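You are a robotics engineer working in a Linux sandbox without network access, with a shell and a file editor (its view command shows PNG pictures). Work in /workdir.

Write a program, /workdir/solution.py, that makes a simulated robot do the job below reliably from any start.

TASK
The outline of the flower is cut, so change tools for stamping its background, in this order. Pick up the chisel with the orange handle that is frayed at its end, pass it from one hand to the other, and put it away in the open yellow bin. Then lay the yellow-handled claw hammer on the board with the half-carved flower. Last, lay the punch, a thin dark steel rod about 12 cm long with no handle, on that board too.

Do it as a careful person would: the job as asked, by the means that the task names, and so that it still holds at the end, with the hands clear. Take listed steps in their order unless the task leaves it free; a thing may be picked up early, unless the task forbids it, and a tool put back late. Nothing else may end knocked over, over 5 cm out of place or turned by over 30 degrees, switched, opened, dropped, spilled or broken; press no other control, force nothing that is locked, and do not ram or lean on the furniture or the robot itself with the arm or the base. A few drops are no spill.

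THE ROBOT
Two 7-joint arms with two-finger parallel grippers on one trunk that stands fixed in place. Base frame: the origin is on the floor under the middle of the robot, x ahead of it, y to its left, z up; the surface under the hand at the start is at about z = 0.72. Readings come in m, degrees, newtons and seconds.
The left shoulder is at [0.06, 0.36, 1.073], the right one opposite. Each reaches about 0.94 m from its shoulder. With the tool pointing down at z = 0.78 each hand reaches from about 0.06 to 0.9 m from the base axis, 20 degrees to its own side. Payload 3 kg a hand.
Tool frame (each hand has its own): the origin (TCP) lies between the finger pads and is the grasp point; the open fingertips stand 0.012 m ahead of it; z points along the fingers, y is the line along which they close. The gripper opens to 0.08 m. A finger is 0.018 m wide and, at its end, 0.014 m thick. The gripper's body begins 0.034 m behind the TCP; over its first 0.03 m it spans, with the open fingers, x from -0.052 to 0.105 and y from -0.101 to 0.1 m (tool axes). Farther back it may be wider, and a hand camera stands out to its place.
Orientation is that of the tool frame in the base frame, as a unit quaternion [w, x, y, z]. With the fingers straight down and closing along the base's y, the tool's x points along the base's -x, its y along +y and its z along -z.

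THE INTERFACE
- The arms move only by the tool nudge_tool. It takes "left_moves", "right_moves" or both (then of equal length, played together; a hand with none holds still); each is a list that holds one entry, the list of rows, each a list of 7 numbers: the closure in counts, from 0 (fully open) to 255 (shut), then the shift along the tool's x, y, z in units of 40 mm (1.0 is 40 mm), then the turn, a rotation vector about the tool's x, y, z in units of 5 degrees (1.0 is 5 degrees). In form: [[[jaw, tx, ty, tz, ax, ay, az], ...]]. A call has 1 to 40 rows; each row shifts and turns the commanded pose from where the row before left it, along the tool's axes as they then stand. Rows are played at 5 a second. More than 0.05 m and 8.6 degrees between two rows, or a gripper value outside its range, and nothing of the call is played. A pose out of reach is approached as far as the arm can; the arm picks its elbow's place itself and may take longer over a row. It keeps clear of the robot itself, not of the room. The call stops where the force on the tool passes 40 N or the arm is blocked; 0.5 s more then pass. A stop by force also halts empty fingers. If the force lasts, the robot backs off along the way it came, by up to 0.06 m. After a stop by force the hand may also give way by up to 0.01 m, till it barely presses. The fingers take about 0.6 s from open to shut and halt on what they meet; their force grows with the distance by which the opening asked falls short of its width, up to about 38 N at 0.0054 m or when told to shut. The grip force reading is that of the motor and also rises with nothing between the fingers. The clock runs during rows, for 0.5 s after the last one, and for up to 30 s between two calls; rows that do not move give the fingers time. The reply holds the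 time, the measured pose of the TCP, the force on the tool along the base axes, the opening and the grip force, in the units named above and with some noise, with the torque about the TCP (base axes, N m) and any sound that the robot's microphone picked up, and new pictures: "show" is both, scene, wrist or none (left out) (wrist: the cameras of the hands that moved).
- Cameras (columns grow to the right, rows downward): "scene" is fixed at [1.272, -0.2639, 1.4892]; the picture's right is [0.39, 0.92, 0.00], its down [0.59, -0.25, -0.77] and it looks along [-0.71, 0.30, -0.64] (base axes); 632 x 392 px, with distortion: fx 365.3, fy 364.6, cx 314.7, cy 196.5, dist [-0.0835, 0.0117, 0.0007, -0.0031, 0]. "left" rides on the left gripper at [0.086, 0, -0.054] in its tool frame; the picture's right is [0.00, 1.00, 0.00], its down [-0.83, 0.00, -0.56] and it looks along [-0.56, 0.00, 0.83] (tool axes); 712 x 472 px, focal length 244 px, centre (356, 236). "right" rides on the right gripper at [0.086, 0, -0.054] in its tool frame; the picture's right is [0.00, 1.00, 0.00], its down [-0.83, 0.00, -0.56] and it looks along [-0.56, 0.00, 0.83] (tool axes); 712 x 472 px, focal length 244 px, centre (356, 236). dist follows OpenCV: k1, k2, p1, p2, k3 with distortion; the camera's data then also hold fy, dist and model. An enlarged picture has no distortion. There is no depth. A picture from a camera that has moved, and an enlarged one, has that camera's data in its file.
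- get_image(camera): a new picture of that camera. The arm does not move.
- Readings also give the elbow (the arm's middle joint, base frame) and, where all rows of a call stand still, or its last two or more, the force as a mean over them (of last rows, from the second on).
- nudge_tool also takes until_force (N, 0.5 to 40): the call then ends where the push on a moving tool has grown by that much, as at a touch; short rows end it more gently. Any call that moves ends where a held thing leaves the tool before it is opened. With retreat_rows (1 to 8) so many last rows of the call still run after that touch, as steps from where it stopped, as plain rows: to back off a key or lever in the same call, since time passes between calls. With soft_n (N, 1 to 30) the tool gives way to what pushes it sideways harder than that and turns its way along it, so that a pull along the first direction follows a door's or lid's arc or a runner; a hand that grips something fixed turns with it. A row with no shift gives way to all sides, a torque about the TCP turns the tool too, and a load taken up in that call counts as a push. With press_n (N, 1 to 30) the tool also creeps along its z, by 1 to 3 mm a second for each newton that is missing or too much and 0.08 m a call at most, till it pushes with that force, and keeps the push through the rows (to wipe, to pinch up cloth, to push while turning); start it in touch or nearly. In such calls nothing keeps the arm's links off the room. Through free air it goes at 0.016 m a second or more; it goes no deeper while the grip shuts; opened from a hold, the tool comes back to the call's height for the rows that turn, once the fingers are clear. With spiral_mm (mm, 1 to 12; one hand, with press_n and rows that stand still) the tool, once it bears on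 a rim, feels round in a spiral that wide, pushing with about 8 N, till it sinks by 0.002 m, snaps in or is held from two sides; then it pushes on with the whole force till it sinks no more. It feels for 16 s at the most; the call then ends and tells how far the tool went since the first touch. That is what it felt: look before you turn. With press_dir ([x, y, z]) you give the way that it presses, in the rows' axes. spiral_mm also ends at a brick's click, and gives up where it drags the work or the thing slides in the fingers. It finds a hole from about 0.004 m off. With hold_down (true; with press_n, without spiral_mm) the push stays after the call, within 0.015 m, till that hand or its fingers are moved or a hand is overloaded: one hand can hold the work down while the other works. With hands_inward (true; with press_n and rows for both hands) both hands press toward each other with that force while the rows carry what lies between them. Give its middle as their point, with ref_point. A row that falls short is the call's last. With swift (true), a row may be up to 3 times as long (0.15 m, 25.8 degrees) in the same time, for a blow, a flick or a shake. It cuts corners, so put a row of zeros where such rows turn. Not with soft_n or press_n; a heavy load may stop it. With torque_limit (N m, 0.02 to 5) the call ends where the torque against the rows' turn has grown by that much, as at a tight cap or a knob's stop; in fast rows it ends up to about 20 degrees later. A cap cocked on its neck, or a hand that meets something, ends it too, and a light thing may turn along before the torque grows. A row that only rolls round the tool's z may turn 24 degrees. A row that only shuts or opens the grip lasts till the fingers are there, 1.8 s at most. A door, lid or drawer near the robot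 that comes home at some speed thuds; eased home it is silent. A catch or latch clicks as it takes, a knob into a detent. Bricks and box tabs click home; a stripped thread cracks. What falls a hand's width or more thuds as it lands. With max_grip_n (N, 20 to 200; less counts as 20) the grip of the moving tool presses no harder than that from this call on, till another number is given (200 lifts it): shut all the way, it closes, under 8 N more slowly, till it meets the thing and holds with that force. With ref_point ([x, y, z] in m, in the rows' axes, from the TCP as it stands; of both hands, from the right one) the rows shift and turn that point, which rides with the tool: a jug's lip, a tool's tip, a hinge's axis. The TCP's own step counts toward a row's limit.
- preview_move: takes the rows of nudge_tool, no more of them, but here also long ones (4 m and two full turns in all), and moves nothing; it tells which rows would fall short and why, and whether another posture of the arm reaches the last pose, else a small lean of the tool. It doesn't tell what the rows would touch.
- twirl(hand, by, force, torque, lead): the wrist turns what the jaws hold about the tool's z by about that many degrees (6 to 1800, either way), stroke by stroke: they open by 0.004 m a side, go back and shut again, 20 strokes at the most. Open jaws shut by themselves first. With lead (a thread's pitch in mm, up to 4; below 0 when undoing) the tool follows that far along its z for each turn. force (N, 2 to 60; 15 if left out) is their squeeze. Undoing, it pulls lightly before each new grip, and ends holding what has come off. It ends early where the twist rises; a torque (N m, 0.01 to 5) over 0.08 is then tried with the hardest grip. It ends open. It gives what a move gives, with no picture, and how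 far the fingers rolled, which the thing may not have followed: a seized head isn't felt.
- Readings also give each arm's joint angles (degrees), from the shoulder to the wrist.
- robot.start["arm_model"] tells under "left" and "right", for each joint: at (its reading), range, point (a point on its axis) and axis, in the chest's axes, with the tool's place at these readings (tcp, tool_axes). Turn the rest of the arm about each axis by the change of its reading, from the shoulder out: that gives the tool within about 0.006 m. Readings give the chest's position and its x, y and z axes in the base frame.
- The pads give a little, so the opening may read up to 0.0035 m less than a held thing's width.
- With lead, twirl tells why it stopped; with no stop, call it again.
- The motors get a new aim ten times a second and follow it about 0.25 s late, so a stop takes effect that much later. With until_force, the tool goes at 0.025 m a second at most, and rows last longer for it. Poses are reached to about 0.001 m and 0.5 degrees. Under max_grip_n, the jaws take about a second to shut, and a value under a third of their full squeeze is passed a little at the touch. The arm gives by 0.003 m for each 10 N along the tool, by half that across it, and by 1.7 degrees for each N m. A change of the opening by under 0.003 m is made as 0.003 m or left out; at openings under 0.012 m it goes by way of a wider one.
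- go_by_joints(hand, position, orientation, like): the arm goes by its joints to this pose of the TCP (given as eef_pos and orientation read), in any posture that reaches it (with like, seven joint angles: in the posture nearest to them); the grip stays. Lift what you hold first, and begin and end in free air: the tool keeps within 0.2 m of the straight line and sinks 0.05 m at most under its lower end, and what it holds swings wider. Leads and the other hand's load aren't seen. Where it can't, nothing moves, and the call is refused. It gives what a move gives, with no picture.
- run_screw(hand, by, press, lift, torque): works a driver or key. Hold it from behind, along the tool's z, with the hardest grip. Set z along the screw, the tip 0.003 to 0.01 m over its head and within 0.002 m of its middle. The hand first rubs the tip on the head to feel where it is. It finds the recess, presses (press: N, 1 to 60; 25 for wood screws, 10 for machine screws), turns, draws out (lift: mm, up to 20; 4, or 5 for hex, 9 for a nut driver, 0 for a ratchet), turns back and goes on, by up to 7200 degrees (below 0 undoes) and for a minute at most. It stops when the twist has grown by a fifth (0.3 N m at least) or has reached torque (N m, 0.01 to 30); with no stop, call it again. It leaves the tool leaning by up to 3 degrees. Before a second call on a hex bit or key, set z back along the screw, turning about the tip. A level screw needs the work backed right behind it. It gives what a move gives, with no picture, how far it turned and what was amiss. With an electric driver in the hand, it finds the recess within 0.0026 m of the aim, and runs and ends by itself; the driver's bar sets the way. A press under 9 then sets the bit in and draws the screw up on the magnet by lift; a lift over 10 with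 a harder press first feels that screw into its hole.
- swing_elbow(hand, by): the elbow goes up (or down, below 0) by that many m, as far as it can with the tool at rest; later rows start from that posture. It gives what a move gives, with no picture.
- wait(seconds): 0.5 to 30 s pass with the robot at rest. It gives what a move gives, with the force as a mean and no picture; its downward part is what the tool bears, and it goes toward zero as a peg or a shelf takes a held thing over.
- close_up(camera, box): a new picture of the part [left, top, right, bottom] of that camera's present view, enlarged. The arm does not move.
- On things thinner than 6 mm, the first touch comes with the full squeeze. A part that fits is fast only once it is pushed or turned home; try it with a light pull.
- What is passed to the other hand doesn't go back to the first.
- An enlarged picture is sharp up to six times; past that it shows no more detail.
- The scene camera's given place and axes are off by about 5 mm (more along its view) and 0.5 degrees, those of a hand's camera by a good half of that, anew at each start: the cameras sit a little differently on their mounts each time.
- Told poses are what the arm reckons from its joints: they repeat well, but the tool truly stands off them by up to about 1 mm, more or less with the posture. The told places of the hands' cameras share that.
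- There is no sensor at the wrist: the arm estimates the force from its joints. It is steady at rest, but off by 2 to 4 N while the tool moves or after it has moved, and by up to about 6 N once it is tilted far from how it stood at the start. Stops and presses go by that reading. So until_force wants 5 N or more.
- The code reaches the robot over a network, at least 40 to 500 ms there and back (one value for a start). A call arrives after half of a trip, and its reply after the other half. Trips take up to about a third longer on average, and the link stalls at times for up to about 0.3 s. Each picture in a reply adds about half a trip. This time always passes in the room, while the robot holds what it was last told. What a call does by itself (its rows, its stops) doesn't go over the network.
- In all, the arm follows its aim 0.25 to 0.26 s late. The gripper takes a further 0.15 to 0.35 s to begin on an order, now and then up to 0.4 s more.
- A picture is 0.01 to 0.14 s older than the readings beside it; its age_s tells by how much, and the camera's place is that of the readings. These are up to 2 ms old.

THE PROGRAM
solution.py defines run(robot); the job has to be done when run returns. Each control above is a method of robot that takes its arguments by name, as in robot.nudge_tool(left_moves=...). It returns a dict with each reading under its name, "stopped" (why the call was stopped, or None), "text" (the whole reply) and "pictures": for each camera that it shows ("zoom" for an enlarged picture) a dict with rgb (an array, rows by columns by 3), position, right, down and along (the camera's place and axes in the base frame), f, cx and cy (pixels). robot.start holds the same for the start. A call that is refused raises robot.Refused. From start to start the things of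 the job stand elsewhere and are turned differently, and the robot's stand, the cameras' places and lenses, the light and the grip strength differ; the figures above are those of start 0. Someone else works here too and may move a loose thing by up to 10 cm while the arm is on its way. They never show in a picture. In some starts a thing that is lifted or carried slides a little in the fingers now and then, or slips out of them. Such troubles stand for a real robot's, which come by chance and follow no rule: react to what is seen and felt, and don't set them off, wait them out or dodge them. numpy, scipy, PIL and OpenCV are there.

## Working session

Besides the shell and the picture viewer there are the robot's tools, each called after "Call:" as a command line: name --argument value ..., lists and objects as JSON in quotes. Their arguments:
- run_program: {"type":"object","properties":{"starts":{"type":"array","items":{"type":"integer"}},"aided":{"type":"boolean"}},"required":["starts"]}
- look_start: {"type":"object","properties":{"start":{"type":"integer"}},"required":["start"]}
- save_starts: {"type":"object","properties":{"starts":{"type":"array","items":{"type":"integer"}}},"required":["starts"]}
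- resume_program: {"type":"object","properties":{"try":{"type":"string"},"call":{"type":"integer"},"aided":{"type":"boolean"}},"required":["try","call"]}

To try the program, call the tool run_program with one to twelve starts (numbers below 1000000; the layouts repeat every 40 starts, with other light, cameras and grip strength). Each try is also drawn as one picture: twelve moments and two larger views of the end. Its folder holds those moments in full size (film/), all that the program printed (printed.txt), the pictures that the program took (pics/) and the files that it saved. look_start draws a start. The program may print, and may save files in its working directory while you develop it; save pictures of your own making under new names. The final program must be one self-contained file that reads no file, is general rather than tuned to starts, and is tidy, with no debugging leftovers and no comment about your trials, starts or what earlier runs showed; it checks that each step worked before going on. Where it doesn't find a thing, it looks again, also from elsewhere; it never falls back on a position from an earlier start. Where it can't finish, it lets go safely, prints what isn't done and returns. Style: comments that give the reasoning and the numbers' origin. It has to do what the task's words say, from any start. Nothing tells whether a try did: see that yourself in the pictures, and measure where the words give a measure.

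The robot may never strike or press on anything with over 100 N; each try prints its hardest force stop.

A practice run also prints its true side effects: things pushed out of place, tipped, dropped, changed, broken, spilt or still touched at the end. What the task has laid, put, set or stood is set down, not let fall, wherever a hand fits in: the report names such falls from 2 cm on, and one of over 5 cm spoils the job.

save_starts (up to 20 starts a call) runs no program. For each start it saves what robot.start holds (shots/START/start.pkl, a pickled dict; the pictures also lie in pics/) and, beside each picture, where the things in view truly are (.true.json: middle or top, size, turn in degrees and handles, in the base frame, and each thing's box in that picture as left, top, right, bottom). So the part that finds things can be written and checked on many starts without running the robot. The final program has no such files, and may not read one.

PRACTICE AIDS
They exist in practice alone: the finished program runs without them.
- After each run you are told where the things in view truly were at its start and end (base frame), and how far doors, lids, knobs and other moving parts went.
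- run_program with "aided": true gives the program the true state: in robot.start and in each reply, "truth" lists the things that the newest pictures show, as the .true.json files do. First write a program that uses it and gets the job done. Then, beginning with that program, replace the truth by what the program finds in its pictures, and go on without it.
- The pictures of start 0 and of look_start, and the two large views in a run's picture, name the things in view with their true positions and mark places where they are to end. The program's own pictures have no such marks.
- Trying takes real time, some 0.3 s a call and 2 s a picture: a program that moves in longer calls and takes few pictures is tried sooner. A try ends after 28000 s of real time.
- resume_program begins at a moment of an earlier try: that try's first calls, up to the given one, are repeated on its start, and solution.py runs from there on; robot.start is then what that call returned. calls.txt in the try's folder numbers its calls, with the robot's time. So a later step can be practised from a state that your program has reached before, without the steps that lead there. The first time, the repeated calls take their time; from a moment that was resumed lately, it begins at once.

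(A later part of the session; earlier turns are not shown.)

```bash
cd /workdir; cat src/30_eyes.py
```

```text
# ---------------------------------------------------------------------------
# Seeing
# ---------------------------------------------------------------------------

# Shades as log(red / green), log(green / blue) and log(green), measured on the
# things, each with its spread. The ratios hardly change with light and shade.
ORANGE = ((0.51, 0.67, 4.35), (0.10, 0.20, 0.5))
ORANGE_IN_BIN = ((0.55, 1.16, 4.1), (0.10, 0.30, 0.5))
FIBRE = ((0.33, 0.44, 4.65), (0.12, 0.17, 0.5))
STEEL = ((0.12, 0.12, 3.95), (0.13, 0.10, 0.5))
STEEL_IN_BIN = ((0.28, 0.61, 3.55), (0.13, 0.30, 0.35))
COLOURS = {
    "orange": [ORANGE, ORANGE_IN_BIN],
    "fibre": [FIBRE],
    "butt": [ORANGE, FIBRE],
    "steel": [STEEL],
    "blade": [STEEL, STEEL_IN_BIN],
    "yellow": [((0.17, 1.46, 5.05), (0.12, 0.45, 0.5))],
    "bin": [((0.25, 1.03, 4.7), (0.13, 0.30, 0.7))],
    "board": [((0.55, 0.43, 4.15), (0.11, 0.13, 0.6))],
}

# All that the arms can reach of the bench: ranges of x and y.
BENCH = np.array([[0.28, 1.02], [-0.62, 0.68]])


class View:
    """A new picture of a hand's camera, without what the hand itself covers."""

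    def __init__(self, hand):
        picture = hand.picture()
        self.hand, self.origin = hand, np.array(picture["position"], float)
        f = picture["f"]
        self.matrix = (np.array([[f, 0, picture["cx"]], [0, f, picture["cy"]], [0, 0, 1]])
                       @ np.array([picture[axis] for axis in ("right", "down", "along")]))
        smooth = cv2.GaussianBlur(picture["rgb"].astype(np.float32), (0, 0), 0.8)
        if hand.cast is None:
            hand.cast = self.colour_of_pads(hand, smooth)
        # Adding 8 keeps the grain of dark pixels out of the ratios.
        red, green, blue = np.log(smooth / hand.cast + 8).transpose(2, 0, 1)
        self.colour = np.dstack([red - green, green - blue, green])
        self.colour[self.covered_by(hand)] = np.nan
        self.likenesses = {}

    def colour_of_pads(self, hand, image):
        """The camera's colour cast: the pads are a neutral grey.

        It is taken from a hand's first picture, from high up, where the bench does not tint them.
        """
        side, y, z = grid([-1, 1], np.linspace(0.002, 0.006, 5), np.linspace(-0.004, 0.008, 7)).T
        pads = self.sample(image, hand_points(hand.pose, 0.009, side * (hand.width / 2 + y), z)) + 1
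        return np.median(pads / pads[:, 1:2], 0)

    def covered_by(self, hand):
        """The picture's rim, and the fingers and body with 0.003 m to spare."""
        covered = np.ones(self.colour.shape[:2], np.uint8)
        covered[1:-1, 1:-1] = 0
        half = hand.width / 2
        finger = np.vstack([grid([-0.012, 0.011], [half, half + 0.017], [TIP + 0.002]),
                            grid([-0.013, 0.013], [half, half + 0.03], [-PALM])])
        body = grid([-0.02, 0.025], [-0.1, 0.1], [-PALM, -0.05])
        for part in (finger, finger * [1, -1, 1], body):
            pixels = self.pixels(hand.pose[:3] + part @ hand.axes.T)
            cv2.fillConvexPoly(covered, cv2.convexHull(pixels.astype(np.int32)), 1)
        return covered > 0

    def pixels(self, points):
        seen = (points - self.origin) @ self.matrix.T
        return seen[..., :2] / np.maximum(seen[..., 2:], 1e-4)

    def sample(self, image, points):
        """Values of an image where points show in it; NaN if they do not show."""
        pixels = self.pixels(points)
        height, width = image.shape[:2]
        return image[np.clip(pixels[..., 1], 0, height - 1).astype(np.int32),
                     np.clip(pixels[..., 0], 0, width - 1).astype(np.int32)]

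    def likeness(self, name):
        """How like a colour each pixel is, from 0 to 1."""
        if name not in self.likenesses:
            apart = [(((self.colour - middle) / spread) ** 2).sum(2)
                     for middle, spread in np.array(COLOURS[name], np.float32)]
            self.likenesses[name] = np.exp(-0.5 * np.min(apart, 0))
        return self.likenesses[name]

    def share(self, name):
        """How far each pixel counts as of a colour: fully within 1.4 spreads, not past 2."""
        return np.clip(4 * self.likeness(name) - 0.6, 0, 1)

    def rays(self, stride):
        """Directions of the pixels on a grid that look downward, and those pixels."""
        height, width = self.colour.shape[:2]
        pixels = grid(np.arange(0, width, stride), np.arange(0, height, stride))
        rays = np.column_stack([pixels + 0.5, np.ones(len(pixels))]) @ np.linalg.inv(self.matrix).T
        free = np.isfinite(self.colour[pixels[:, 1], pixels[:, 0], 0]) & (rays[:, 2] < -0.25)
        return rays[free], pixels[free]


def unlike(colours, others):
    """How much colours differ, from 0 to 1; light and shade count for little."""
    return np.minimum(np.linalg.norm((colours - others) / [0.25, 0.3, 1.2], axis=-1), 1)


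def in_chunks(score, candidates, size):
    return np.concatenate([score(candidates[i:i + size]) for i in range(0, len(candidates), size)])


def climb(score, best, steps, rounds):
    """Follow a score uphill on ever finer grids; returns the top and its score."""
    around = grid(*[[0, -step, step] if step else [0] for step in steps])
    for _ in range(rounds):
        scores = score(best + around)
        best = best + around[scores.argmax()]
        if scores.argmax() == 0:
            around = around / 2
    return Fit(best, scores.max())


def distinct(places, scores, count, apart):
    """Indices of the best places that are not near a better one of about their heading."""
    chosen = []
    while len(chosen) < count and np.isfinite(scores).any():
        chosen.append(np.nanargmax(scores))
        change = places - places[chosen[-1]]
        near = (np.linalg.norm(change[:, :2], axis=1) < apart) & (np.cos(change[:, 2]) > 0.9)
        scores = np.where(near, np.nan, scores)
    return chosen


Fit = namedtuple("Fit", "where score")


def best_first(fits):
    return sorted(fits, key=lambda fit: -fit.score)


# -- the bin and the board: boxes whose outline has to cover just their colour --

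Box = namedtuple("Box", "name length width top low_wall hidden_by")
BIN = Box("bin", BIN_LENGTH, BIN_WIDTH, BIN_RIM, BIN_FRONT, ("orange", "steel"))
BOARD = Box("board", BOARD_LENGTH, BOARD_WIDTH, BOARD_TOP, None, ("yellow", "steel"))


def box_pixels(box, views, centre, stride):
    """The rays that come down within 0.3 m of a point.

    Returns their origins and directions, how far each is of the box's colour, and
    how far of another one. The colours of tools that may hide the box are neither.
    """
    parts = []
    for view in views:
        rays, pixels = view.rays(stride)
        spots = view.origin + rays * (((box.top + TABLE) / 2 - view.origin[2]) / rays[:, 2:])
        near = np.linalg.norm(spots[:, :2] - centre, axis=1) < 0.3
        own, *tools = (view.share(colour)[pixels[near, 1], pixels[near, 0]]
                       for colour in (box.name, *box.hidden_by))
        parts.append((np.tile(view.origin, (near.sum(), 1)), rays[near], own,
                      (1 - own) * (1 - np.max(tools, 0))))
    return [np.concatenate(part) for part in zip(*parts)]


def box_match(box, pixels, places):
    """Overlap over union of the box's outline at places and the pixels of its colour."""
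    origins, rays, own, other = pixels
    at_top, at_foot = ((z - origins[:, 2]) / rays[:, 2] for z in (box.top, TABLE))
    spans = []
    for axis, size in ((heading(places[:, 2]), box.length), (across(places[:, 2]), box.width)):
        start = axis @ origins[:, :2].T - (axis * places[:, :2]).sum(1, keepdims=True)
        speed = axis @ rays[:, :2].T + 1e-9
        spans.append(((-size / 2 - start) / speed, (size / 2 - start) / speed))
    enters = np.maximum(np.minimum(*spans[0]), np.minimum(*spans[1]))
    leaves = np.minimum(np.maximum(*spans[0]), np.maximum(*spans[1]))
    hit = np.maximum(enters, at_top) < np.minimum(leaves, at_foot)
    if box.low_wall:
        # A ray that goes in at the top and out over the low wall meets nothing.
        at_wall = (box.low_wall - origins[:, 2]) / rays[:, 2]
        hit &= ~((enters < at_top) & (leaves == spans[0][1]) & (leaves < at_wall))
    return hit @ own / (own.sum() + hit @ other + 1)


def fit_box(box, views, centre, old=None):
    """The best place for a box within about 0.12 m of a point.

    Where its ends are out of view, a slight pull keeps it at its old place.
    """
    def score(pixels):
        return lambda places: box_match(box, pixels, places) - (
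            0 if old is None else np.linalg.norm(places[:, :2] - old[:2], axis=1))
    shifts = np.linspace(-0.12, 0.12, 9)
    places = grid(centre[0] + shifts, centre[1] + shifts,
                  np.arange(0, 360 if box.low_wall else 180, 15) * DEG)
    coarse, fine = (score(box_pixels(box, views, centre, stride)) for stride in (12, 4))
    starts = list(places[distinct(places, in_chunks(coarse, places, 200), 2, 0.1)])
    if old is not None:
        starts.append(old)
    if box.low_wall:
        # Only the notch over the low wall tells the bin's front from its back.
        starts += [start + [0, 0, np.pi] for start in starts]
    return best_first(climb(fine, start, [0.015, 0.015, 0.1], 12) for start in starts)[0]


def outline_shown(box, views, place):
    """The share of a line 0.02 m outside a box's top that the views show."""
    around = heading(np.arange(24) * 15 * DEG)
    around /= np.abs(around).max(1, keepdims=True)
    line = to_world(around * [box.length / 2 + 0.02, box.width / 2 + 0.02], place)
    points = np.column_stack([line, np.full(len(line), box.top)])
    return np.isfinite([view.sample(view.colour[..., 0], points) for view in views]).any(0).mean()


def find_box(box, views):
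    """The place (x, y, yaw) of the bin or the board, or None; yaw points to the low wall.

    The uncarved blank is of like wood, but fills only 0.7 of the board's outline at
    most. A part of it could pass for a part of the board, so that has to show all round.
    """
    spots = grid(*(np.arange(low, high, 0.02) for low, high in BENCH), [(box.top + TABLE) / 2])
    seen = np.fmax.reduce([view.sample(view.share(box.name), spots) for view in views])
    around = (np.linalg.norm(spots[:, None] - spots[seen > 0.5], axis=-1) < 0.1).sum(1)
    fits = [fit_box(box, views, patch[:2]) for patch in spots[distinct(spots, around, 3, 0.2)]]
    return next((place for place, score in best_first(fits) if score > 0.75
                 and (box is BIN or outline_shown(box, views, place) > 0.75)), None)


def follow_box(box, views, old):
    """The present place of a box that was at old, or None; a tool may hide a third of it."""
    place, score = fit_box(box, views, old[:2], old)
    if not box.low_wall:
        place[2] = old[2] + wrap(place[2] - old[2], np.pi)
    return place if score > 0.66 else None


# -- tools: each rod has to stand out from what lies on both sides and past its ends --

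def rod_contrasts(view, rod, poses):
    """By how much a rod at poses is more of its colour than its surroundings.

    One value for every 0.012 m of its length, and two for either end. Taking the
    worse side keeps edges and shadows from passing as rods, and the root makes a
    faint outline all round count for more than a strong piece.
    """
    ends = points_on(poses, np.array([rod.start, rod.end])).astype(np.float32)
    axis = unit(ends[:, 1] - ends[:, 0])
    sight = unit(ends - view.origin.astype(np.float32))
    side = unit(np.cross(axis, sight[:, 0]))
    image = view.likeness(rod.colour)
    along = np.linspace(0, 1, rod.count, dtype=np.float32)[:, None]
    middles = ends[:, :1] + along * (ends[:, 1:] - ends[:, :1])
    radii = rod.radii[0] + along * (rod.radii[1] - rod.radii[0])
    offsets = radii * [-0.7, 0, 0.7, -1, -1, 1, 1] + [0, 0, 0, -0.0015, -0.004, 0.0015, 0.004]
    values = view.sample(image, middles[:, :, None] + offsets[..., None] * side[:, None, None])
    beside = np.fmax(values[..., 3:5].mean(-1), values[..., 5:].mean(-1))
    contrasts = [values[..., :3].mean(-1) - beside]
    for end, outward in ((0, -1), (1, 1)):
        offsets = outward * (rod.radii[end] + np.array([-0.002, -0.005, 0.002, 0.005]))
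        onward = np.cross(sight[:, end], side)
        values = view.sample(image, ends[:, end, None] + offsets[:, None] * onward[:, None])
        contrasts.append(values[:, :2] - values[:, 2:])
    contrasts = np.hstack(contrasts)
    return np.sign(contrasts) * np.sqrt(np.abs(contrasts))


def tool_contrasts(tool, view, poses):
    return np.hstack([rod_contrasts(view, rod, poses) for rod in tool.rods if rod.colour])


def tool_match(tool, views, poses):
    """Mean contrast of a tool at poses: 0.5 to 0.9 where it lies, near 0 on bare ground.

    What is out of view counts as 0.2, neither for nor against.
    """
    return np.mean([np.nan_to_num(tool_contrasts(tool, view, poses), nan=0.2).mean(1)
                    for view in views], 0)


def has_handle(view, pose):
    """Whether something goes on from an end of the punch, as a blade's handle would."""
    spots = points_on(pose, grid([-0.09, -0.08, -0.07, 0.07, 0.08, 0.09], [0, -0.026, 0.026]))
    middle, *sides = np.moveaxis(view.sample(view.colour, spots).reshape(2, 3, 3, 3), 2, 0)
    stands_out = np.fmin(*(unlike(middle, side) for side in sides))
    return np.nan_to_num(stands_out).mean(1).max() > 0.7


def on_an_edge(views, pose):
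    """Whether the ground differs between the punch's sides: then it may be just that edge."""
    sides = points_on(pose, grid(np.linspace(-0.05, 0.05, 11), [-0.015, 0.015]))
    colours = np.vstack([view.sample(view.colour, sides) for view in views])
    return np.nan_to_num(unlike(colours[::2], colours[1::2])).mean() > 0.53


def firmness(tool, view, pose):
    """The contrast of the weakest third of a tool's first rod; NaN if a part is hidden.

    A blade or a gap between planks is as dark and thin as the punch, so that
    one also has to end in the right places, and have no handle.
    """
    contrasts = rod_contrasts(view, tool.rods[0], pose[None])[0]
    parts = np.array_split(contrasts[:-4], 3)
    if tool is PUNCH:
        if has_handle(view, pose):
            return 0.0
        parts += [contrasts[-4:-2], contrasts[-2:]]
    return np.min([part.mean() for part in parts])


def looks_right(tool, views, fit, wary=True):
    """Whether a fit is the tool itself; things like it stay under 0.4 in one of the two."""
    if wary and tool is PUNCH and on_an_edge(views, fit.where):
        return False
    firmest = np.fmax.reduce([firmness(tool, view, fit.where) for view in views])
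    return bool(fit.score > 0.45 and firmest > 0.38)


def refine(tool, views, pose, support=None):
    """The best fit near a pose; with a support, the tool may lean, its low end on that.

    Only a rod's ends tell how far it is along its axis, and only from near by,
    so that direction is tried out all along.
    """
    def grounded(poses):
        return tool.grounded(poses, support) if support else poses

    def score(poses):
        return tool_match(tool, views, grounded(poses))
    steps = np.array([0.004, 0.004, 0, 0.04, 0.06 * bool(support)])
    pose = climb(score, pose, steps, 12).where
    slid = shifted(pose, np.arange(-0.1, 0.1, 0.002)[:, None] * axis_of(pose)[:2])
    pose, best = climb(score, slid[score(slid).argmax()], steps / 2, 10)
    if pose[4] < -np.pi / 2:
        # Past the upright, it leans the other way.
        pose[3:] = pose[3] + np.pi, -np.pi - pose[4]
    return Fit(grounded(pose), best)


def fit_tool(tool, views, pose, support):
    """The best fit near a pose: lying flat, unless two views clearly show it leaning.

    A flat tool may fit up to 0.06 better if it is let lean.
    """
    def flat_near(pose):
        return refine(tool, views, tool.lying(place_of(pose), support(pose[:2])))
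    flat = flat_near(pose)
    if len(views) == 1 or flat.score > 0.55:
        return flat
    leaning = refine(tool, views, pose, support)
    flat = best_first([flat, flat_near(leaning.where)])[0]
    return leaning if flat.score < min(0.55, leaning.score - 0.08) else flat


def confirm(tool, view, pose):
    """The exact pose of a tool that should be at pose, or None if it is not.

    From close by much of it is out of view; a third of it has to show.
    """
    seen = refine(tool, [view], pose).where
    contrasts = tool_contrasts(tool, view, seen[None])
    shown = np.isfinite(contrasts)
    near = np.linalg.norm(seen[:2] - pose[:2]) < 0.02 and abs(wrap(seen[3] - pose[3])) < 8 * DEG
    return seen if near and shown.mean() > 1 / 3 and contrasts[shown].mean() > 0.42 else None


def guesses(tool, views, support, lean):
    """Poses of a tool with its first end on the ground and its axis raised by lean.

    Every heading is tried through the spots that stand out most in the colour
    of its first rod.
    """
    key = tool.rods[0]
    middle = (key.start[0] + key.end[0]) / 2
    height = tool.height + (middle - tool.spheres[:, 0].min()) * np.sin(lean)
    spots = grid(*(np.arange(max(low, at - 0.45), min(high, at + 0.45), min(key.radii[1], 0.006))
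                   for at, (low, high) in zip(views[0].origin, BENCH)))
    points = np.column_stack([spots, support(spots) + height])
    ring = 2 * key.radii[0] * np.column_stack([heading(np.arange(8) * 45 * DEG), np.zeros(8)])
    stands_out = sum(np.nan_to_num(
        view.sample(view.likeness(key.colour), points)
        - view.sample(view.likeness(key.colour), points[:, None] + ring).mean(1)) for view in views)
    points = points[np.argsort(-stands_out)[:250 if lean else 1000]]
    angles = grid(np.arange(0, 360, 6) * DEG, [tool.dip - lean])
    poses = np.hstack([np.repeat(points, len(angles), 0), np.tile(angles, (len(points), 1))])
    poses[:, :3] -= middle * axis_of(poses)
    return poses


def tool_fits(tool, views, support):
    """Poses at which a tool may be, the best first.

    The chisel is carried upright, so after a slip it may well lean on something.
    """
    leans = [0, 20, 40, 58, 75] if tool is CHISEL and len(views) > 1 else [0]
    poses = np.vstack([guesses(tool, views, support, lean * DEG) for lean in leans])
    scores = in_chunks(lambda some: tool_match(tool, views, some), poses, 4000)
    return best_first(fit_tool(tool, views, pose, support)
                      for pose in poses[distinct(poses[:, [0, 1, 3]], scores, 10, 0.06)])


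def clutter_around(view, tool, pose):
    """A function that tells, from 0 to 1, whether other things lie at low points near a tool.

    The bare ground's colour is the median over 0.18 m, which also follows a cloth.
    What differs from it is averaged over a fingertip, so that grain and chips fade.
    """
    step, count = 0.003, 200
    corner = pose[:2] - step * count / 2
    spots = corner + step * grid(np.arange(count), np.arange(count))
    colours = view.sample(view.colour, np.column_stack([spots, np.full(len(spots), pose[2])]))
    colours = np.where(np.isnan(colours), np.nanmedian(colours, 0), colours).reshape(count, count, 3)
    # OpenCV takes medians that wide only of bytes.
    ground = cv2.medianBlur(np.clip(35 * (colours + 1), 0, 255).astype(np.uint8), 61) / 35 - 1
    differs = unlike(colours, ground) ** 2
    for (x, y, _), radius in zip(points_on(pose, tool.spheres), tool.spheres[:, 2]):
        differs.flat[np.hypot(*(spots - [x, y]).T) < radius + 0.006] = 0
    clutter = np.clip(2 * cv2.blur(differs, (7, 7)) - 0.5, 0, 1)

    def at(points):
        cells = np.clip(np.round((points[..., :2] - corner) / step), 0, count - 1).astype(int)
        return clutter[cells[..., 0], cells[..., 1]] * (points[..., 2] < CARRY)
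    return at


# -- the chisel in a hand, seen by that hand's camera --

BUTT = Rod((-0.089, 0), (-0.07, 0), (0.0165, 0.0155), "butt")


def station_by_butt(hand):
    """The hold on the handle, with the station that the frayed end's outline shows."""
    stations = hand.hold.station + np.linspace(-0.03, 0.03, 61)
    poses = held_pose(hand.pose, hand.hold._replace(station=stations))
    contrasts = np.nan_to_num(rod_contrasts(View(hand), BUTT, poses))
    scores = np.minimum(contrasts[:, :-4].mean(1), contrasts[:, -4:-2].mean(1))
    return hand.hold._replace(station=stations[scores.argmax()]) if scores.max() > 0.3 else hand.hold


def dip_by_handle(hand, view):
    """The hold on the blade, with the dip to which the handle has swung down."""
    dips = np.linspace(-89, 21, 56) * DEG
    scores = tool_match(CHISEL, [view], held_pose(hand.pose, hand.hold._replace(dip=dips)))
    return hand.hold._replace(dip=dips[scores.argmax()]) if scores.max() > 0.3 else hand.hold
```

```bash
cd /workdir; cat src/40_hand.py src/50_plan.py | head -330
```

```text
# ---------------------------------------------------------------------------
# Moving a hand
# ---------------------------------------------------------------------------

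# Shut on nothing, the fingers read under 0.0005 m; the blade's flat is 0.003 m.
EMPTY = 0.0008


class Hand:
    """One arm: its readings, its rows, its fingers and what they hold."""

    def __init__(self, robot, readings, name):
        self.robot, self.readings, self.name = robot, readings, name
        self.arm = Arm(robot.start, name)
        self.opening = FULL_OPENING
        self.load = self.hold = None
        self.cast = None        # the camera's gains of red, green and blue
        self.first_dip = 0.0    # the dip of the hold as the load was taken
        self.taken_from = None  # a pose at which the load can be put back
        self.failed = []        # poses at which the hand was held up

    def reading(self, what):
        return np.array(self.readings[f"{self.name}_{what}"], float)

    @property
    def q(self):
        return np.radians(self.reading("joint angles"))

    @property
    def width(self):
        return float(self.reading("grip_width"))

    @property
    def axes(self):
        return Rotation.from_quat(np.roll(self.reading("orientation"), -1)).as_matrix()

    @property
    def pose(self):
        axes, q = self.axes, self.q
        wound = self.arm.side * (q[6] - q[0] - q[2])
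        yaw = wound + wrap(np.arctan2(-axes[0, 1], axes[1, 1]) - wound)
        return np.array([*self.reading("eef_pos"), yaw, np.arctan2(axes[2, 0], -axes[2, 2])])

    @property
    def carry_height(self):
        """High enough to clear the board by 0.02 m even with a load that has swung round."""
        return max(CARRY, BOARD_TOP + 0.022 + self.load.hang(self.hold)) if self.load else CARRY

    def picture(self):
        return self.robot.get_image(camera=self.name)["pictures"][self.name]

    def play(self, rows, **options):
        """Play rows of shifts and turns; returns why they were stopped, if they were."""
        jaw = 255 * (1 - self.opening / FULL_OPENING)
        rows = [[jaw, *map(float, row)] for row in rows]
        for first in range(0, len(rows), 40):
            before = self.pose
            try:
                self.readings.update(self.robot.nudge_tool(
                    **{f"{self.name}_moves": [rows[first:first + 40]]}, **options))
            except self.robot.Refused as refusal:
                raise Setback(f"a move was refused: {refusal}") from None
            stopped = self.readings["stopped"]
            if stopped and "left the tool" in stopped:
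                # The fingers need a moment to shut on nothing.
                self.readings.update(self.robot.wait(seconds=1))
            self.check_load(before)
            if stopped:
                return stopped
        return None

    def check_load(self, *earlier):
        if self.load and self.width < EMPTY:
            tool, self.load = self.load, None
            raise Slip(tool, [held_pose(pose, self.hold)[:2] for pose in (self.pose, *earlier)])

    def move(self, way, step, turn, **options):
        """Go through the poses of way in straight lines, in rows of at most step and turn."""
        last, axes, rows = self.pose, self.axes, []
        for goal in way:
            change = goal - last
            count = int(max(np.linalg.norm(change[:3]) / step,
                            np.linalg.norm(change[3:]) / turn)) + 1
            for pose in np.linspace(last, goal, count + 1)[1:]:
                new = tool_axes(pose)
                rows.append([*axes.T @ change[:3] / count / 0.04,
                             *Rotation.from_matrix(axes.T @ new).as_rotvec() / (5 * DEG)])
                axes = new
            # The arm lags by a row; a still one keeps it from cutting the corner.
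            rows.append([0] * 6)
            last = goal
        return self.play(rows, **options)

    def go(self, *way):
        """A move through free air, which has to arrive; a load is carried more gently.

        Rows count from the last aim, and that lies beyond a hand which presses on
        something. A second move makes up for it.
        """
        pace = (0.03, 6.5 * DEG) if self.load else (0.04, 8 * DEG)
        stopped = self.move(way, *pace)
        if not stopped and np.linalg.norm(self.pose[:3] - way[-1][:3]) > 0.004:
            stopped = self.move(way[-1:], *pace)
        if stopped or np.linalg.norm(self.pose[:3] - way[-1][:3]) > 0.008:
            self.failed.append(way[-1])
            raise Setback(f"the {self.name} hand did not arrive: {stopped or 'out of reach'}")

    def feel(self, *way, force=7, creep=0.0):
        """A slow move that ends at a touch; tells whether there was one.

        7 N is safely above the reading's drift. The arm stops 0.3 s late and
        yields 0.3 mm a newton, so a last stretch on which a hard touch is to be
        expected is crept at 0.0015 m a row: that adds only 8 N.
        """
        *way, goal = way
        back = [self.pose, *way][-1] - goal
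        way.append(goal + back * min(1, creep / np.linalg.norm(back[:3])))
        return bool(self.move(way, 0.02, 4 * DEG, until_force=force)
                    or creep and self.move([goal], 0.0015, 1 * DEG, until_force=force))

    def open(self, opening):
        self.load, self.opening = None, float(min(opening, FULL_OPENING))
        self.play([[0] * 6] * 2)

    def take(self, tool, hold):
        self.load, self.hold, self.first_dip = tool, hold, hold.dip

    def shut(self):
        self.opening = 0.0
        self.play([[0] * 6] * 3)
        return self.width


# ---------------------------------------------------------------------------
# Choosing grips, places and routes
# ---------------------------------------------------------------------------

# How a tool may be taken: at which stations (the first is the best), with which
# pitches, how far askew (shutting turns the tool into line), and whether the
# camera may be on the side that the tool's axis points to.
Style = namedtuple("Style", "stations pitches skews either_way")
BY_HANDLE = Style([-0.04, -0.05], [15, 25, 5], [0, 10, 20, 30, 42], False)
BY_BLADE = Style([0.078], [25, 33, 15, 5, -8], [0, 10, 20, 30, 42], False)
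BY_NECK = Style([-0.08, -0.088, -0.068], [0, -8, 8, 16, 24], [0, 8, 16], True)
BY_SHANK = Style([0, -0.022, 0.022, -0.042, 0.042], [0, -10, 10, -20, 20, 30, 37, 44],
                 [0, 15, 30, 42, 54], True)

Grip = namedtuple("Grip", "hand pose hold opening cost")
Drag = namedtuple("Drag", "hand pose closing shift cost")

# The cost of sweeping other things along: more than that of a drag that only brings
# the tool nearer and has to be followed by another.
SWEEPING = 150


def deepest(width):
    """The most depth at which a round thing is still pinched, rather than squeezed out.

    The fingertips then meet it 0.4 of its radius, or 24 degrees, above its middle.
    """
    return TIP + 0.2 * width


def shortfall(gap, wanted):
    """A cost that is zero at the wanted gap and one at no gap."""
    return np.maximum(1 - gap / wanted, 0) ** 2


class Planner:
    """Knows where the bin and the board are, and keeps the arms clear."""

    def __init__(self, hands):
        self.hands = hands
        self.bin = self.board = None

    def other(self, hand):
        return next(h for h in self.hands if h is not hand)

    def support(self, xy):
        """Height of what lies under points: the bench, the board or the bin's floor."""
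        z = np.full(np.shape(xy)[:-1], TABLE)
        for place, size, top in ((self.board, (BOARD_LENGTH, BOARD_WIDTH), BOARD_TOP),
                                 (self.bin, (BIN_LENGTH, BIN_WIDTH), BIN_FLOOR)):
            if place is not None:
                z[(2 * np.abs(to_local(xy, place)) < size).all(-1)] = top
        return z

    def ground_under(self, poses, opening):
        """The highest support under the fingertips, with 0.003 m to spare all round."""
        half = np.broadcast_to(opening, len(poses))[:, None] / 2
        x, side, y = grid([-0.012, 0.012], [-1, 1], [-0.003, 0.017]).T
        return self.support(hand_points(poses, x, side * (half + y), TIP)).max(1)

    def overlap(self, tool, poses, in_bin=False):
        """How deep a tool at poses would be in the bin's walls or in the board's edge."""
        points, radii = points_on(poses, tool.spheres), tool.spheres[:, 2]
        off_bin = (np.abs(to_local(points, self.bin)) - [BIN_LENGTH / 2, BIN_WIDTH / 2]).max(-1)
        off_board = (np.abs(to_local(points, self.board))
                     - [BOARD_LENGTH / 2, BOARD_WIDTH / 2]).max(-1)
        walls = (radii - (-off_bin if in_bin else off_bin)) * (points[..., 2] < BIN_RIM)
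        edge = (radii - off_board) * (points[..., 2] < BOARD_TOP)
        return np.maximum(walls, edge).max(-1, initial=0)

    def in_bin(self, pose):
        return gap_to_bin(pose[:3], self.bin) < 0

    def clearance(self, hand, q, poses, load=None, alone=False):
        """Least gap of arm, fingers and load to the bin, the bench and the other arm."""
        centres, radii = hand.arm.body(q), hand.arm.spheres[:, 3]
        gap = (centres[..., 2] - radii).min(1) - TABLE
        if not alone:
            arm = self.other(hand).arm
            others = arm.body(self.other(hand).q[None])[0, arm.outline]
            apart = np.linalg.norm(centres[:, hand.arm.outline, None] - others, axis=-1)
            apart -= radii[hand.arm.outline, None] + arm.spheres[arm.outline, 3]
            gap = np.minimum(gap, apart.min((1, 2)) - 0.02)
        if self.bin is not None:
            parts = [(centres, radii), (finger_points(poses, 0.05), 0.012)]
            if load:
                tool, hold = load
                parts.append((points_on(held_pose(poses, hold), tool.spheres), tool.spheres[:, 2]))
                swung = np.linspace(0, tool.hang(hold) - 0.015, 6)[:, None] * [0, 0, -1]
                parts.append((poses[:, None, :3] + swung, 0.015))
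            for points, radius in parts:
                gap = np.minimum(gap, (gap_to_bin(points, self.bin) - radius).min(1))
        return gap

    def rate(self, hand, poses, load=None, alone=True):
        """Cost of poses for a hand: infinite out of reach or in collision."""
        q, reached = hand.arm.postures(poses)
        gap = self.clearance(hand, q, poses, load, alone)
        to_end = np.minimum(q - hand.arm.limits[:, 0], hand.arm.limits[:, 1] - q).min(1)
        # The arm is straight at 27 degrees of the elbow's joint.
        cost = (4 * shortfall(gap, 0.03) + 2 * shortfall(to_end, 20 * DEG)
                + 2 * shortfall(q[:, 3] - 27 * DEG, 25 * DEG))
        for pose in hand.failed:
            cost += 3 * (np.abs(poses - pose) < [0.03, 0.03, 0.12, 12 * DEG, 7 * DEG]).all(1)
        return np.where(reached & (gap > 0.004), cost, np.inf)

    def risk(self, poses, tool, hold):
        """How likely a load is to be lost if it falls from a hand at poses, from 0 to 1.

        It may bounce off the bench, which surely reaches as near as the bin and the
        board do. And only the chisel, once passed, may fall into the bin.
        """
        corners = grid([-0.5, 0.5], [-0.5, 0.5])
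        edge = min(to_world(corners * (box.length, box.width), place)[:, 0].min()
                   for box, place in ((BIN, self.bin), (BOARD, self.board)))
        weight = points_on(held_pose(poses, hold), np.array([[tool.balance, 0]]))[..., 0, :]
        aside = gap_to_bin(at_height(weight, TABLE), self.bin)
        off_bench = shortfall(np.maximum(weight[..., 0] - edge, 0), 0.22)
        if tool is CHISEL and hold.station > 0:
            return off_bench * np.clip(1 + aside / 0.05, 0, 1)
        return np.maximum(off_bench, shortfall(np.maximum(aside, 0), 0.08))

    def route(self, hand, goals, costs, ends=None, alone=False):
        """The way to the best goal that the arm can follow from its present posture.

        The hand goes up, across and down, no higher than it must, and from the
        goal on to its end pose, if there is one. Far out, a leaning hand cannot
        turn all round; it is then drawn in to 0.5 m from the shoulder and turned
        there, upright. Returns the goal's index and the way.
        """
        load = (hand.load, hand.hold) if hand.load else None
        ends = goals if ends is None else ends
        order = np.argsort(costs)[:np.isfinite(costs).sum()]
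        now = self.clearance(hand, hand.q[None], hand.pose[None], load, alone)[0]
        for first, drawn_in in grid(range(0, min(len(order), 48), 8), [0, 1]):
            index, rise, bend = grid(order[first:first + 8], [0, 0.05, 0.1, 0.15, 0.2, 0.28],
                                     [0, -0.25, 0.25] if load else [0]).T
            index = index.astype(int)
            start = np.tile(hand.pose, (len(index), 1))
            up, over = (at_height(poses, np.maximum(poses[:, 2], hand.carry_height + rise))
                        for poses in (start, goals[index]))
            halfway = shifted((up + over) / 2, bend[:, None] * (over - up)[:, [1, 0]] * [-1, 1])
            between = [halfway.copy(), halfway.copy()]
            if drawn_in:
                shoulder = hand.arm.shoulder[:2]
                for poses, beside in zip(between, (up, over)):
                    poses[:, :2] = shoulder + 0.5 * unit(halfway[:, :2] - shoulder)
                    poses[:, 3:] = beside[:, 3:] * [1, 0]
            corners = np.array([start, up, *between, over, goals[index], ends[index]])
            counts = (4, 12, 12 * drawn_in, 12, 4, 4)
            path = np.vstack([np.linspace(a, b, count + 1)[1:]
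                              for a, b, count in zip(corners, corners[1:], counts)])
            q, followed, gaps = np.tile(hand.q, (len(index), 1)), True, np.zeros(path.shape[:2])
            for step, poses in enumerate(path):
                q, reached = hand.arm.solve(poses, q, 12)
                followed = followed & reached
                gaps[step] = self.clearance(hand, q, poses, load, alone)
            clear = followed & (gaps.min(0) > min(0.003, now - 0.002)) & (gaps[-1] > 0.003)
            cost = (costs[index] + 2 * rise + np.abs(bend) + 4 * shortfall(gaps[4:-8].min(0), 0.03)
                    + 2 * shortfall(gaps[-8:].min(0), 0.02))
            if load:
                cost += 8 * self.risk(path, *load).mean(0)
            if clear.any():
                best = np.where(clear, cost, np.inf).argmin()
                way = corners[range(6) if bend[best] or drawn_in else [0, 1, 4, 5], best]
                moves = np.abs(np.diff(way, axis=0)).max(1) > 1e-6
                return index[best], way[1:][moves] if moves.any() else way[-1:]
        raise Setback(f"no clear way for the {hand.name} hand")

    def grips(self, hand, tool, pose, style, clutter):
        """All the ways for a hand to take a tool that is at pose, the best first.

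        0.012 m of play on either side covers the camera's error several times;
        where there is no room for that, half of it has to do.
        """
        if np.linalg.norm(pose[:2] - hand.arm.shoulder[:2]) > REACH + np.abs(style.stations).max():
            return []
        skews = np.unique(np.outer([-1, 1], style.skews)) * DEG
        station, pitch, skew, turns, play = grid(
            style.stations, np.array(style.pitches) * DEG, skews,
            np.arange(-2, 2, 1 if style.either_way else 2), [0.012, 0.006]).T
        yaw = (pose[3] + skew) % (2 * np.pi) + turns * np.pi
        yaw = np.where(yaw > 2 * np.pi, yaw - 4 * np.pi, yaw)
        width = np.array([tool.width_at(s) for s in station])
        opening = (width + 2 * play) / np.cos(skew) + 0.018 * np.abs(np.tan(skew))
        opening = np.minimum(opening, FULL_OPENING)
        on_axis = np.column_stack([pose[:3] + station[:, None] * axis_of(pose), yaw, pitch])
        # The pads' middle goes on the axis, unless a fingertip's lower corner
        # would then come within 0.002 m of what is under it.
        ground = self.ground_under(on_axis, opening)
        least = (ground + 0.002 + 0.008 * np.abs(np.sin(pitch)) - on_axis[:, 2]) / np.cos(pitch)
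        depth = np.maximum(PAD, least + TIP)
        poses = backed_off(on_axis, depth[:, None])
        dip = np.where(turns % 2, np.pi - pose[4], pose[4]) - pitch
        cost = (self.rate(hand, poses) + 15 * np.abs(station - style.stations[0])
                + (skew / (30 * DEG)) ** 2 + 0.7 * (pitch / (25 * DEG) - style.pitches[0] / 25) ** 2
                + 0.1 * np.abs(yaw - hand.pose[3]) + 1.5 * (play < 0.012) + 4 * (depth > TIP + 0.002)
```

```bash
cd /workdir; cat src/40_hand.py src/50_plan.py | tail -n +331
```

```text
                + 3 * clutter(finger_points(poses, opening)[:, :2]).sum(1))
        # Turning into line, the tool must not shove the bin, the board or other things.
        turning = np.linspace(held_pose(poses - skew[:, None] * [0, 0, 0, 1, 0],
                                        Hold(station, depth, dip)),
                              held_pose(poses, Hold(station, depth, dip)), 4)
        before, after = self.overlap(tool, turning[[0, -1]], self.in_bin(pose))
        cost += np.where(after < before + 0.01, 200 * after, np.inf)
        cost += 20 * np.abs(skew) * clutter(points_on(turning[1:], tool.spheres)).max((0, 2))
        # Well askew, a finger meets the tool with its edge, and a leaning one with the upper.
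        edge = 0.009 * np.abs(np.sin(pitch)) * (np.abs(skew) > 20 * DEG)
        cost[depth + edge > deepest(width)] = np.inf
        if not style.either_way:
            cost[np.cos(dip) < 0] = np.inf
        return [Grip(hand, poses[i], Hold(station[i], depth[i], dip[i]), opening[i], cost[i])
                for i in np.argsort(cost)[:np.isfinite(cost).sum()]]

    def drags(self, hand, tool, pose, shifts, shift_costs, clutter):
        """Ways to draw a tool along by a fingertip on its back, the best first.

        The open hand's farther finger reaches 0.047 m past any grip, and by closing
        it can draw 0.03 m where the hand has no room to move. Next to the board's
        edge, it is set on just one half of the back.
        """
        off, aside, yaw, pitch, side = grid(
            [0, -0.025, 0.025, -0.048, 0.048], [0, -0.007, 0.007], np.arange(-200, 201, 10) * DEG,
            np.array([0, -10, 10, -20, 20, 32, 44]) * DEG, [-1, 1]).T
        back = points_on(pose, np.column_stack([tool.balance + off, aside]))
        poses = raised(np.column_stack([back, yaw, pitch]), tool.width_at(tool.balance) / 2)
        ground = poses[:, 2] - 0.002
        # A leaning fingertip touches with its lower edge.
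        edge, finger = -0.008 * np.sign(pitch)[:, None], side[:, None] * (FULL_OPENING / 2 + 0.007)
        poses[:, :3] = hand_points(poses, -edge, -finger, -TIP)[:, 0]
        cost = (self.rate(hand, poses) + 40 * np.abs(off) + 150 * np.abs(aside) + np.abs(pitch)
                + 0.1 * np.abs(yaw - hand.pose[3]))
        tips = finger_points(poses, FULL_OPENING)[:, :2]
        cost[self.ground_under(poses, FULL_OPENING) > ground] = np.inf
        best = np.argsort(cost + SWEEPING * clutter(tips).max(1))[:100]
        index, shift, closes = grid(best, np.arange(len(shifts)), [0, 1]).T
        closing = 0.03 * closes
        moves = shifts[shift] + (closing * side[index])[:, None] * across(yaw[index])
        moves[np.linalg.norm(moves, axis=1) < 0.015] = 0
        ends = shifted(poses[index], moves)
        closed, moved = (finger_points(at, FULL_OPENING - 2 * closing)[:, :2]
                         for at in (poses[index], ends))
        swept = np.vstack([np.linspace(tips[index], closed, 4), np.linspace(closed, moved, 12)])
        cost = (cost[index] + shift_costs[shift] + self.rate(hand, ends) + 0.3 * closes
                + SWEEPING * clutter(swept).max((0, 2)))
        cost[self.ground_under(ends, FULL_OPENING - 2 * closing) > ground[index]] = np.inf
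        return [Drag(hand, poses[index[i]], closing[i], moves[i], cost[i])
                for i in np.argsort(cost)[:np.isfinite(cost).sum()]]

    def shifts(self, hands, tool, pose, style, clutter):
        """Shifts that may bring a tool to where one of hands can take it, and their costs.

        One that does not yet do so counts by how near it brings the tool to an arm.
        """
        far, angle = grid([0.03, 0.06, 0.1], np.arange(8) * 45 * DEG + pose[3]).T
        shifts, costs = far[:, None] * heading(angle), []
        for shift in shifts:
            moved = shifted(pose, shift)
            swept = points_on(np.linspace(pose, moved, 11), tool.spheres)
            blocked = (self.support(swept) > swept[..., 2]) | (gap_to_bin(swept, self.bin) < 0.005)
            cost = min(min([grip.cost for grip in self.grips(hand, tool, moved, style, clutter)]
                           + [20 + 100 * np.linalg.norm(moved[:2] - hand.arm.shoulder[:2])])
                       for hand in hands)
            costs.append(np.inf if blocked[1:].sum(1).max() > blocked[0].sum()
                         else cost + 30 * np.linalg.norm(shift) + SWEEPING * clutter(swept).max())
        return shifts, np.array(costs)

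    def board_places(self, hand, tool, hold, beside=None):
        """Hand poses that lay a tool on the board, and their costs.

        beside is the pose of the hammer, if it lies there already.
        """
        if tool is HAMMER:
            spots = grid([-0.015, 0, 0.015], [-0.02, -0.01, 0, 0.01, 0.02],
                         np.add.outer([0, 180], [-8, -4, 0, 4, 8]).ravel() * DEG)
        else:
            spots = grid(np.linspace(-0.12, 0.12, 9), np.linspace(-0.064, 0.064, 17),
                         np.arange(0, 360, 10) * DEG)
        lying = tool.lying(np.column_stack([to_world(spots[:, :2], self.board),
                                            self.board[2] + spots[:, 2]]), BOARD_TOP)
        poses = holding_pose(lying, hold)
        margin = board_margin(tool, lying, self.board)
        cost = np.where(margin > 0.008, 4 * shortfall(margin, 0.03), np.inf)
        # The hammer's handle goes to one side and the punch to the other: the far one,
        # away from the bench's edge, unless an arm could hardly get across to there.
        punch_side = np.sign(across(self.board[2])[0] * (0.68 - np.linalg.norm(self.board[:2])))
        if tool is HAMMER:
            butt = points_on(lying, np.array([[0.1, 0]]))[:, 0]
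            cost += 15 * punch_side * to_local(butt, self.board)[:, 1]
        elif beside is not None:
            keep = np.isfinite(cost)
            poses, lying, cost = poses[keep], lying[keep], (cost - 5 * punch_side * spots[:, 1])[keep]
            parts = np.concatenate([points_on(lying, tool.spheres), finger_points(poses, 0.024),
                                    low_corners(poses)], 1)
            apart = np.linalg.norm(parts[:, :, None] - points_on(beside, HAMMER.spheres), axis=-1)
            gap = (apart - HAMMER.spheres[:, 2]).min((1, 2)) - 0.008
            cost += np.where(gap > 0.003, 4 * shortfall(gap, 0.025), np.inf)
        poses, source = windings(poses[np.isfinite(cost)])
        cost = cost[np.isfinite(cost)][source]
        return poses, cost + self.rate(hand, poses, (tool, hold))

    def bin_ways(self, hand, hold):
        """Ways that lay the chisel into the bin, each from over its rim, and their costs.

        The hand is wider than the bin, so at the end its body stays 0.002 m over
        the rim and the chisel slopes down to its butt on the floor. It is only
        0.012 m shorter than the floor, so it lies a little across. The tip is
        better at the closed end: at the other one it could catch on the low wall.
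        """
        ways, costs = [], []
        slopes = np.linspace(10, 50, 161) * DEG
        # The butt is to bear when the fingers open, so the flattest dip counts that the
        # chisel may have: a picture errs by 8 degrees, but it cannot have swung upward.
        turned = hold._replace(dip=max(min(hold.dip + 8 * DEG, hand.first_dip), BIN_DIP))
        for askew, end in grid(np.array([-21, -16, -10, 10, 16, 21]) * DEG, [0, np.pi]):
            yaw = self.bin[2] + end + askew
            butt = to_world([0 if end else -0.006, 0], self.bin) - 0.09 * heading(yaw)
            lasts = holding_pose(on_its_butt(butt, yaw, slopes), turned)
            palm = lasts[:, 2] + PALM * np.cos(lasts[:, 4]) - 0.018 * np.abs(np.sin(lasts[:, 4]))
            way = [lasts[np.argmax(palm > BIN_RIM + 0.002)]]
            if hold.dip < -50 * DEG:
                # Upright, it would jam. The hand leans it to 50 degrees with the butt
                # just off the floor; from there on the floor turns it in the fingers.
                leaning = on_its_butt(butt + 0.025 * heading(yaw), yaw,
                                      np.linspace(-hold.dip, 50 * DEG, 5))
                way[:0] = raised(holding_pose(leaning, hold), 0.004)
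            way = np.array([at_height(way[0], BIN_RIM + CHISEL.hang(hold) + 0.025), *way])
            for winding in (0, 2 * np.pi):
                way[:, 3] = yaw % (2 * np.pi) - winding
                ways.append(way.copy())
                costs.append(1.0 * (not end) + abs(abs(askew) - 16 * DEG) / (10 * DEG))
        ways = np.array(ways)
        # Rated from a little higher, since the fingers do belong into the bin.
        rates = self.rate(hand, raised(ways, 0.06).reshape(-1, 5)).reshape(len(ways), -1)
        return ways, costs + rates.max(1)

    def meeting(self, giver, taker):
        """Poses of the giving hand that offer the chisel upright, and their costs.

        They lie low, away from the bin and past the board's middle, so that a chisel
        that slips stays on the bench and within reach.
        """
        side = taker.arm.side
        chisel = grid([0.54, 0.6, 0.66, 0.72], side * np.array([-0.24, -0.18, -0.12, -0.06, 0]),
                      [0.92, 0.95], side * np.array([60, 90, 120]) * DEG, [HANGING.dip])
        giving, taking = holding_pose(chisel, giver.hold), taking_poses(chisel)
        taking = self.rate(taker, raised(taking, 0.06).reshape(-1, 5)).reshape(len(chisel), -1)
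        cost = (self.rate(giver, giving) + taking.min(1) + 5 * chisel[:, 2]
                + 2 * np.linalg.norm(giving[:, :2] - giver.pose[:2], axis=1)
                + 4 * shortfall(gap_to_bin(at_height(giving[:, :3], TABLE), self.bin), 0.3)
                + 2 * np.linalg.norm(giving[:, :2] - self.bin[:2], axis=1)
                + shortfall(giving[:, 0] - self.board[0], 0.08)
                + 0.5 * np.abs(giving[:, 3] - giver.pose[3]))
        return giving, cost

    def viewpoints(self, hand, target, distance):
        """Poses whose camera looks down on a point from about that distance."""
        yaw, pitch, lean, far = grid(np.arange(-180, 181, 30) * DEG, np.array([0, 15, 30]) * DEG,
                                     np.array([0, 15, 30]) * DEG, [1, 1.25]).T
        # The camera looks 34 degrees off the tool's z; the fingers come in at 50.
        lean = np.minimum(lean, 36 * DEG - pitch)
        sight = np.column_stack([heading(yaw) * np.sin(lean)[:, None], -np.cos(lean)])
        camera = target - distance * far[:, None] * sight
        poses = np.column_stack([camera, yaw, pitch])
        poses[:, :3] -= tool_axes(poses) @ CAMERA
        cost = (self.rate(hand, poses) + 0.5 * np.abs(yaw - hand.pose[3]) + 2 * (far - 1)
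                + np.linalg.norm(poses[:, :3] - hand.pose[:3], axis=1)
                + (lean / (35 * DEG)) ** 2 + ((lean + pitch - 25 * DEG) / (35 * DEG)) ** 2)
        if self.bin is not None and gap_to_bin(target, self.bin) > 0:
            line = np.linspace(target + [0, 0, 0.03], camera, 12, axis=1)
            cost += 3 * shortfall(np.maximum(gap_to_bin(line[:, 2:], self.bin).min(1), 0), 0.06)
        return poses, np.where(poses[:, 2] >= CARRY + 0.02, cost, np.inf)

    def side_steps(self, view, target):
        """Poses 0.08 m from that of a view, best across its picture and toward the target.

        The hand does not turn, so that errors of the camera's mount cancel in depth.
        """
        hand, turns = view.hand, np.arange(8) * 45 * DEG
        steps = 0.08 * across(hand.pose[3] + turns)
        poses = shifted(hand.pose, steps)
        return poses, (self.rate(hand, poses) + np.abs(np.sin(turns))
                       + 10 * np.linalg.norm(view.origin[:2] + steps - target, axis=1))


# The chisel is passed and carried hanging from the end of its blade. That way
# it cannot swing round, and its tip stays 0.01 m short of the hand's body.
HANGING = Hold(station=0.078, depth=PAD, dip=-90 * DEG)

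# At this dip the chisel reaches the bin's floor from an upright hand, which gets the
# lowest. Its middle then sinks by 0.044 m as it is let go, and by 0.048 m at no dip.
BIN_DIP = -22 * DEG


def on_its_butt(xy, yaw, slopes):
    """Poses of the chisel with its butt, 0.035 m across, on the bin's floor at xy."""
    z = BIN_FLOOR + 0.0155 * np.cos(slopes) + 0.0085 * np.sin(slopes)
    poses = np.column_stack(np.broadcast_arrays(*xy, z, yaw, -slopes))
    poses[:, :3] += 0.097 * axis_of(poses)
    return poses


def taking_poses(chisel):
    """Poses that take the blade from above, closing across the giver's fingers.

    Only in that direction can the chisel have turned in them, so that is where
    the taker needs its whole opening.
    """
    poses = np.repeat(chisel[..., None, :], 4, -2)
    poses[..., :3] += HANGING.station * axis_of(poses) + [0, 0, HANGING.depth]
    poses[..., 3] = poses[..., 3] % np.pi + np.array([-1.5, -0.5, 0.5, 1.5]) * np.pi
    poses[..., 4] = 0
    return poses


def backed_off(poses, by):
    poses = np.array(poses)
    poses[..., :3] -= by * tool_axes(poses)[..., 2]
    return poses
```

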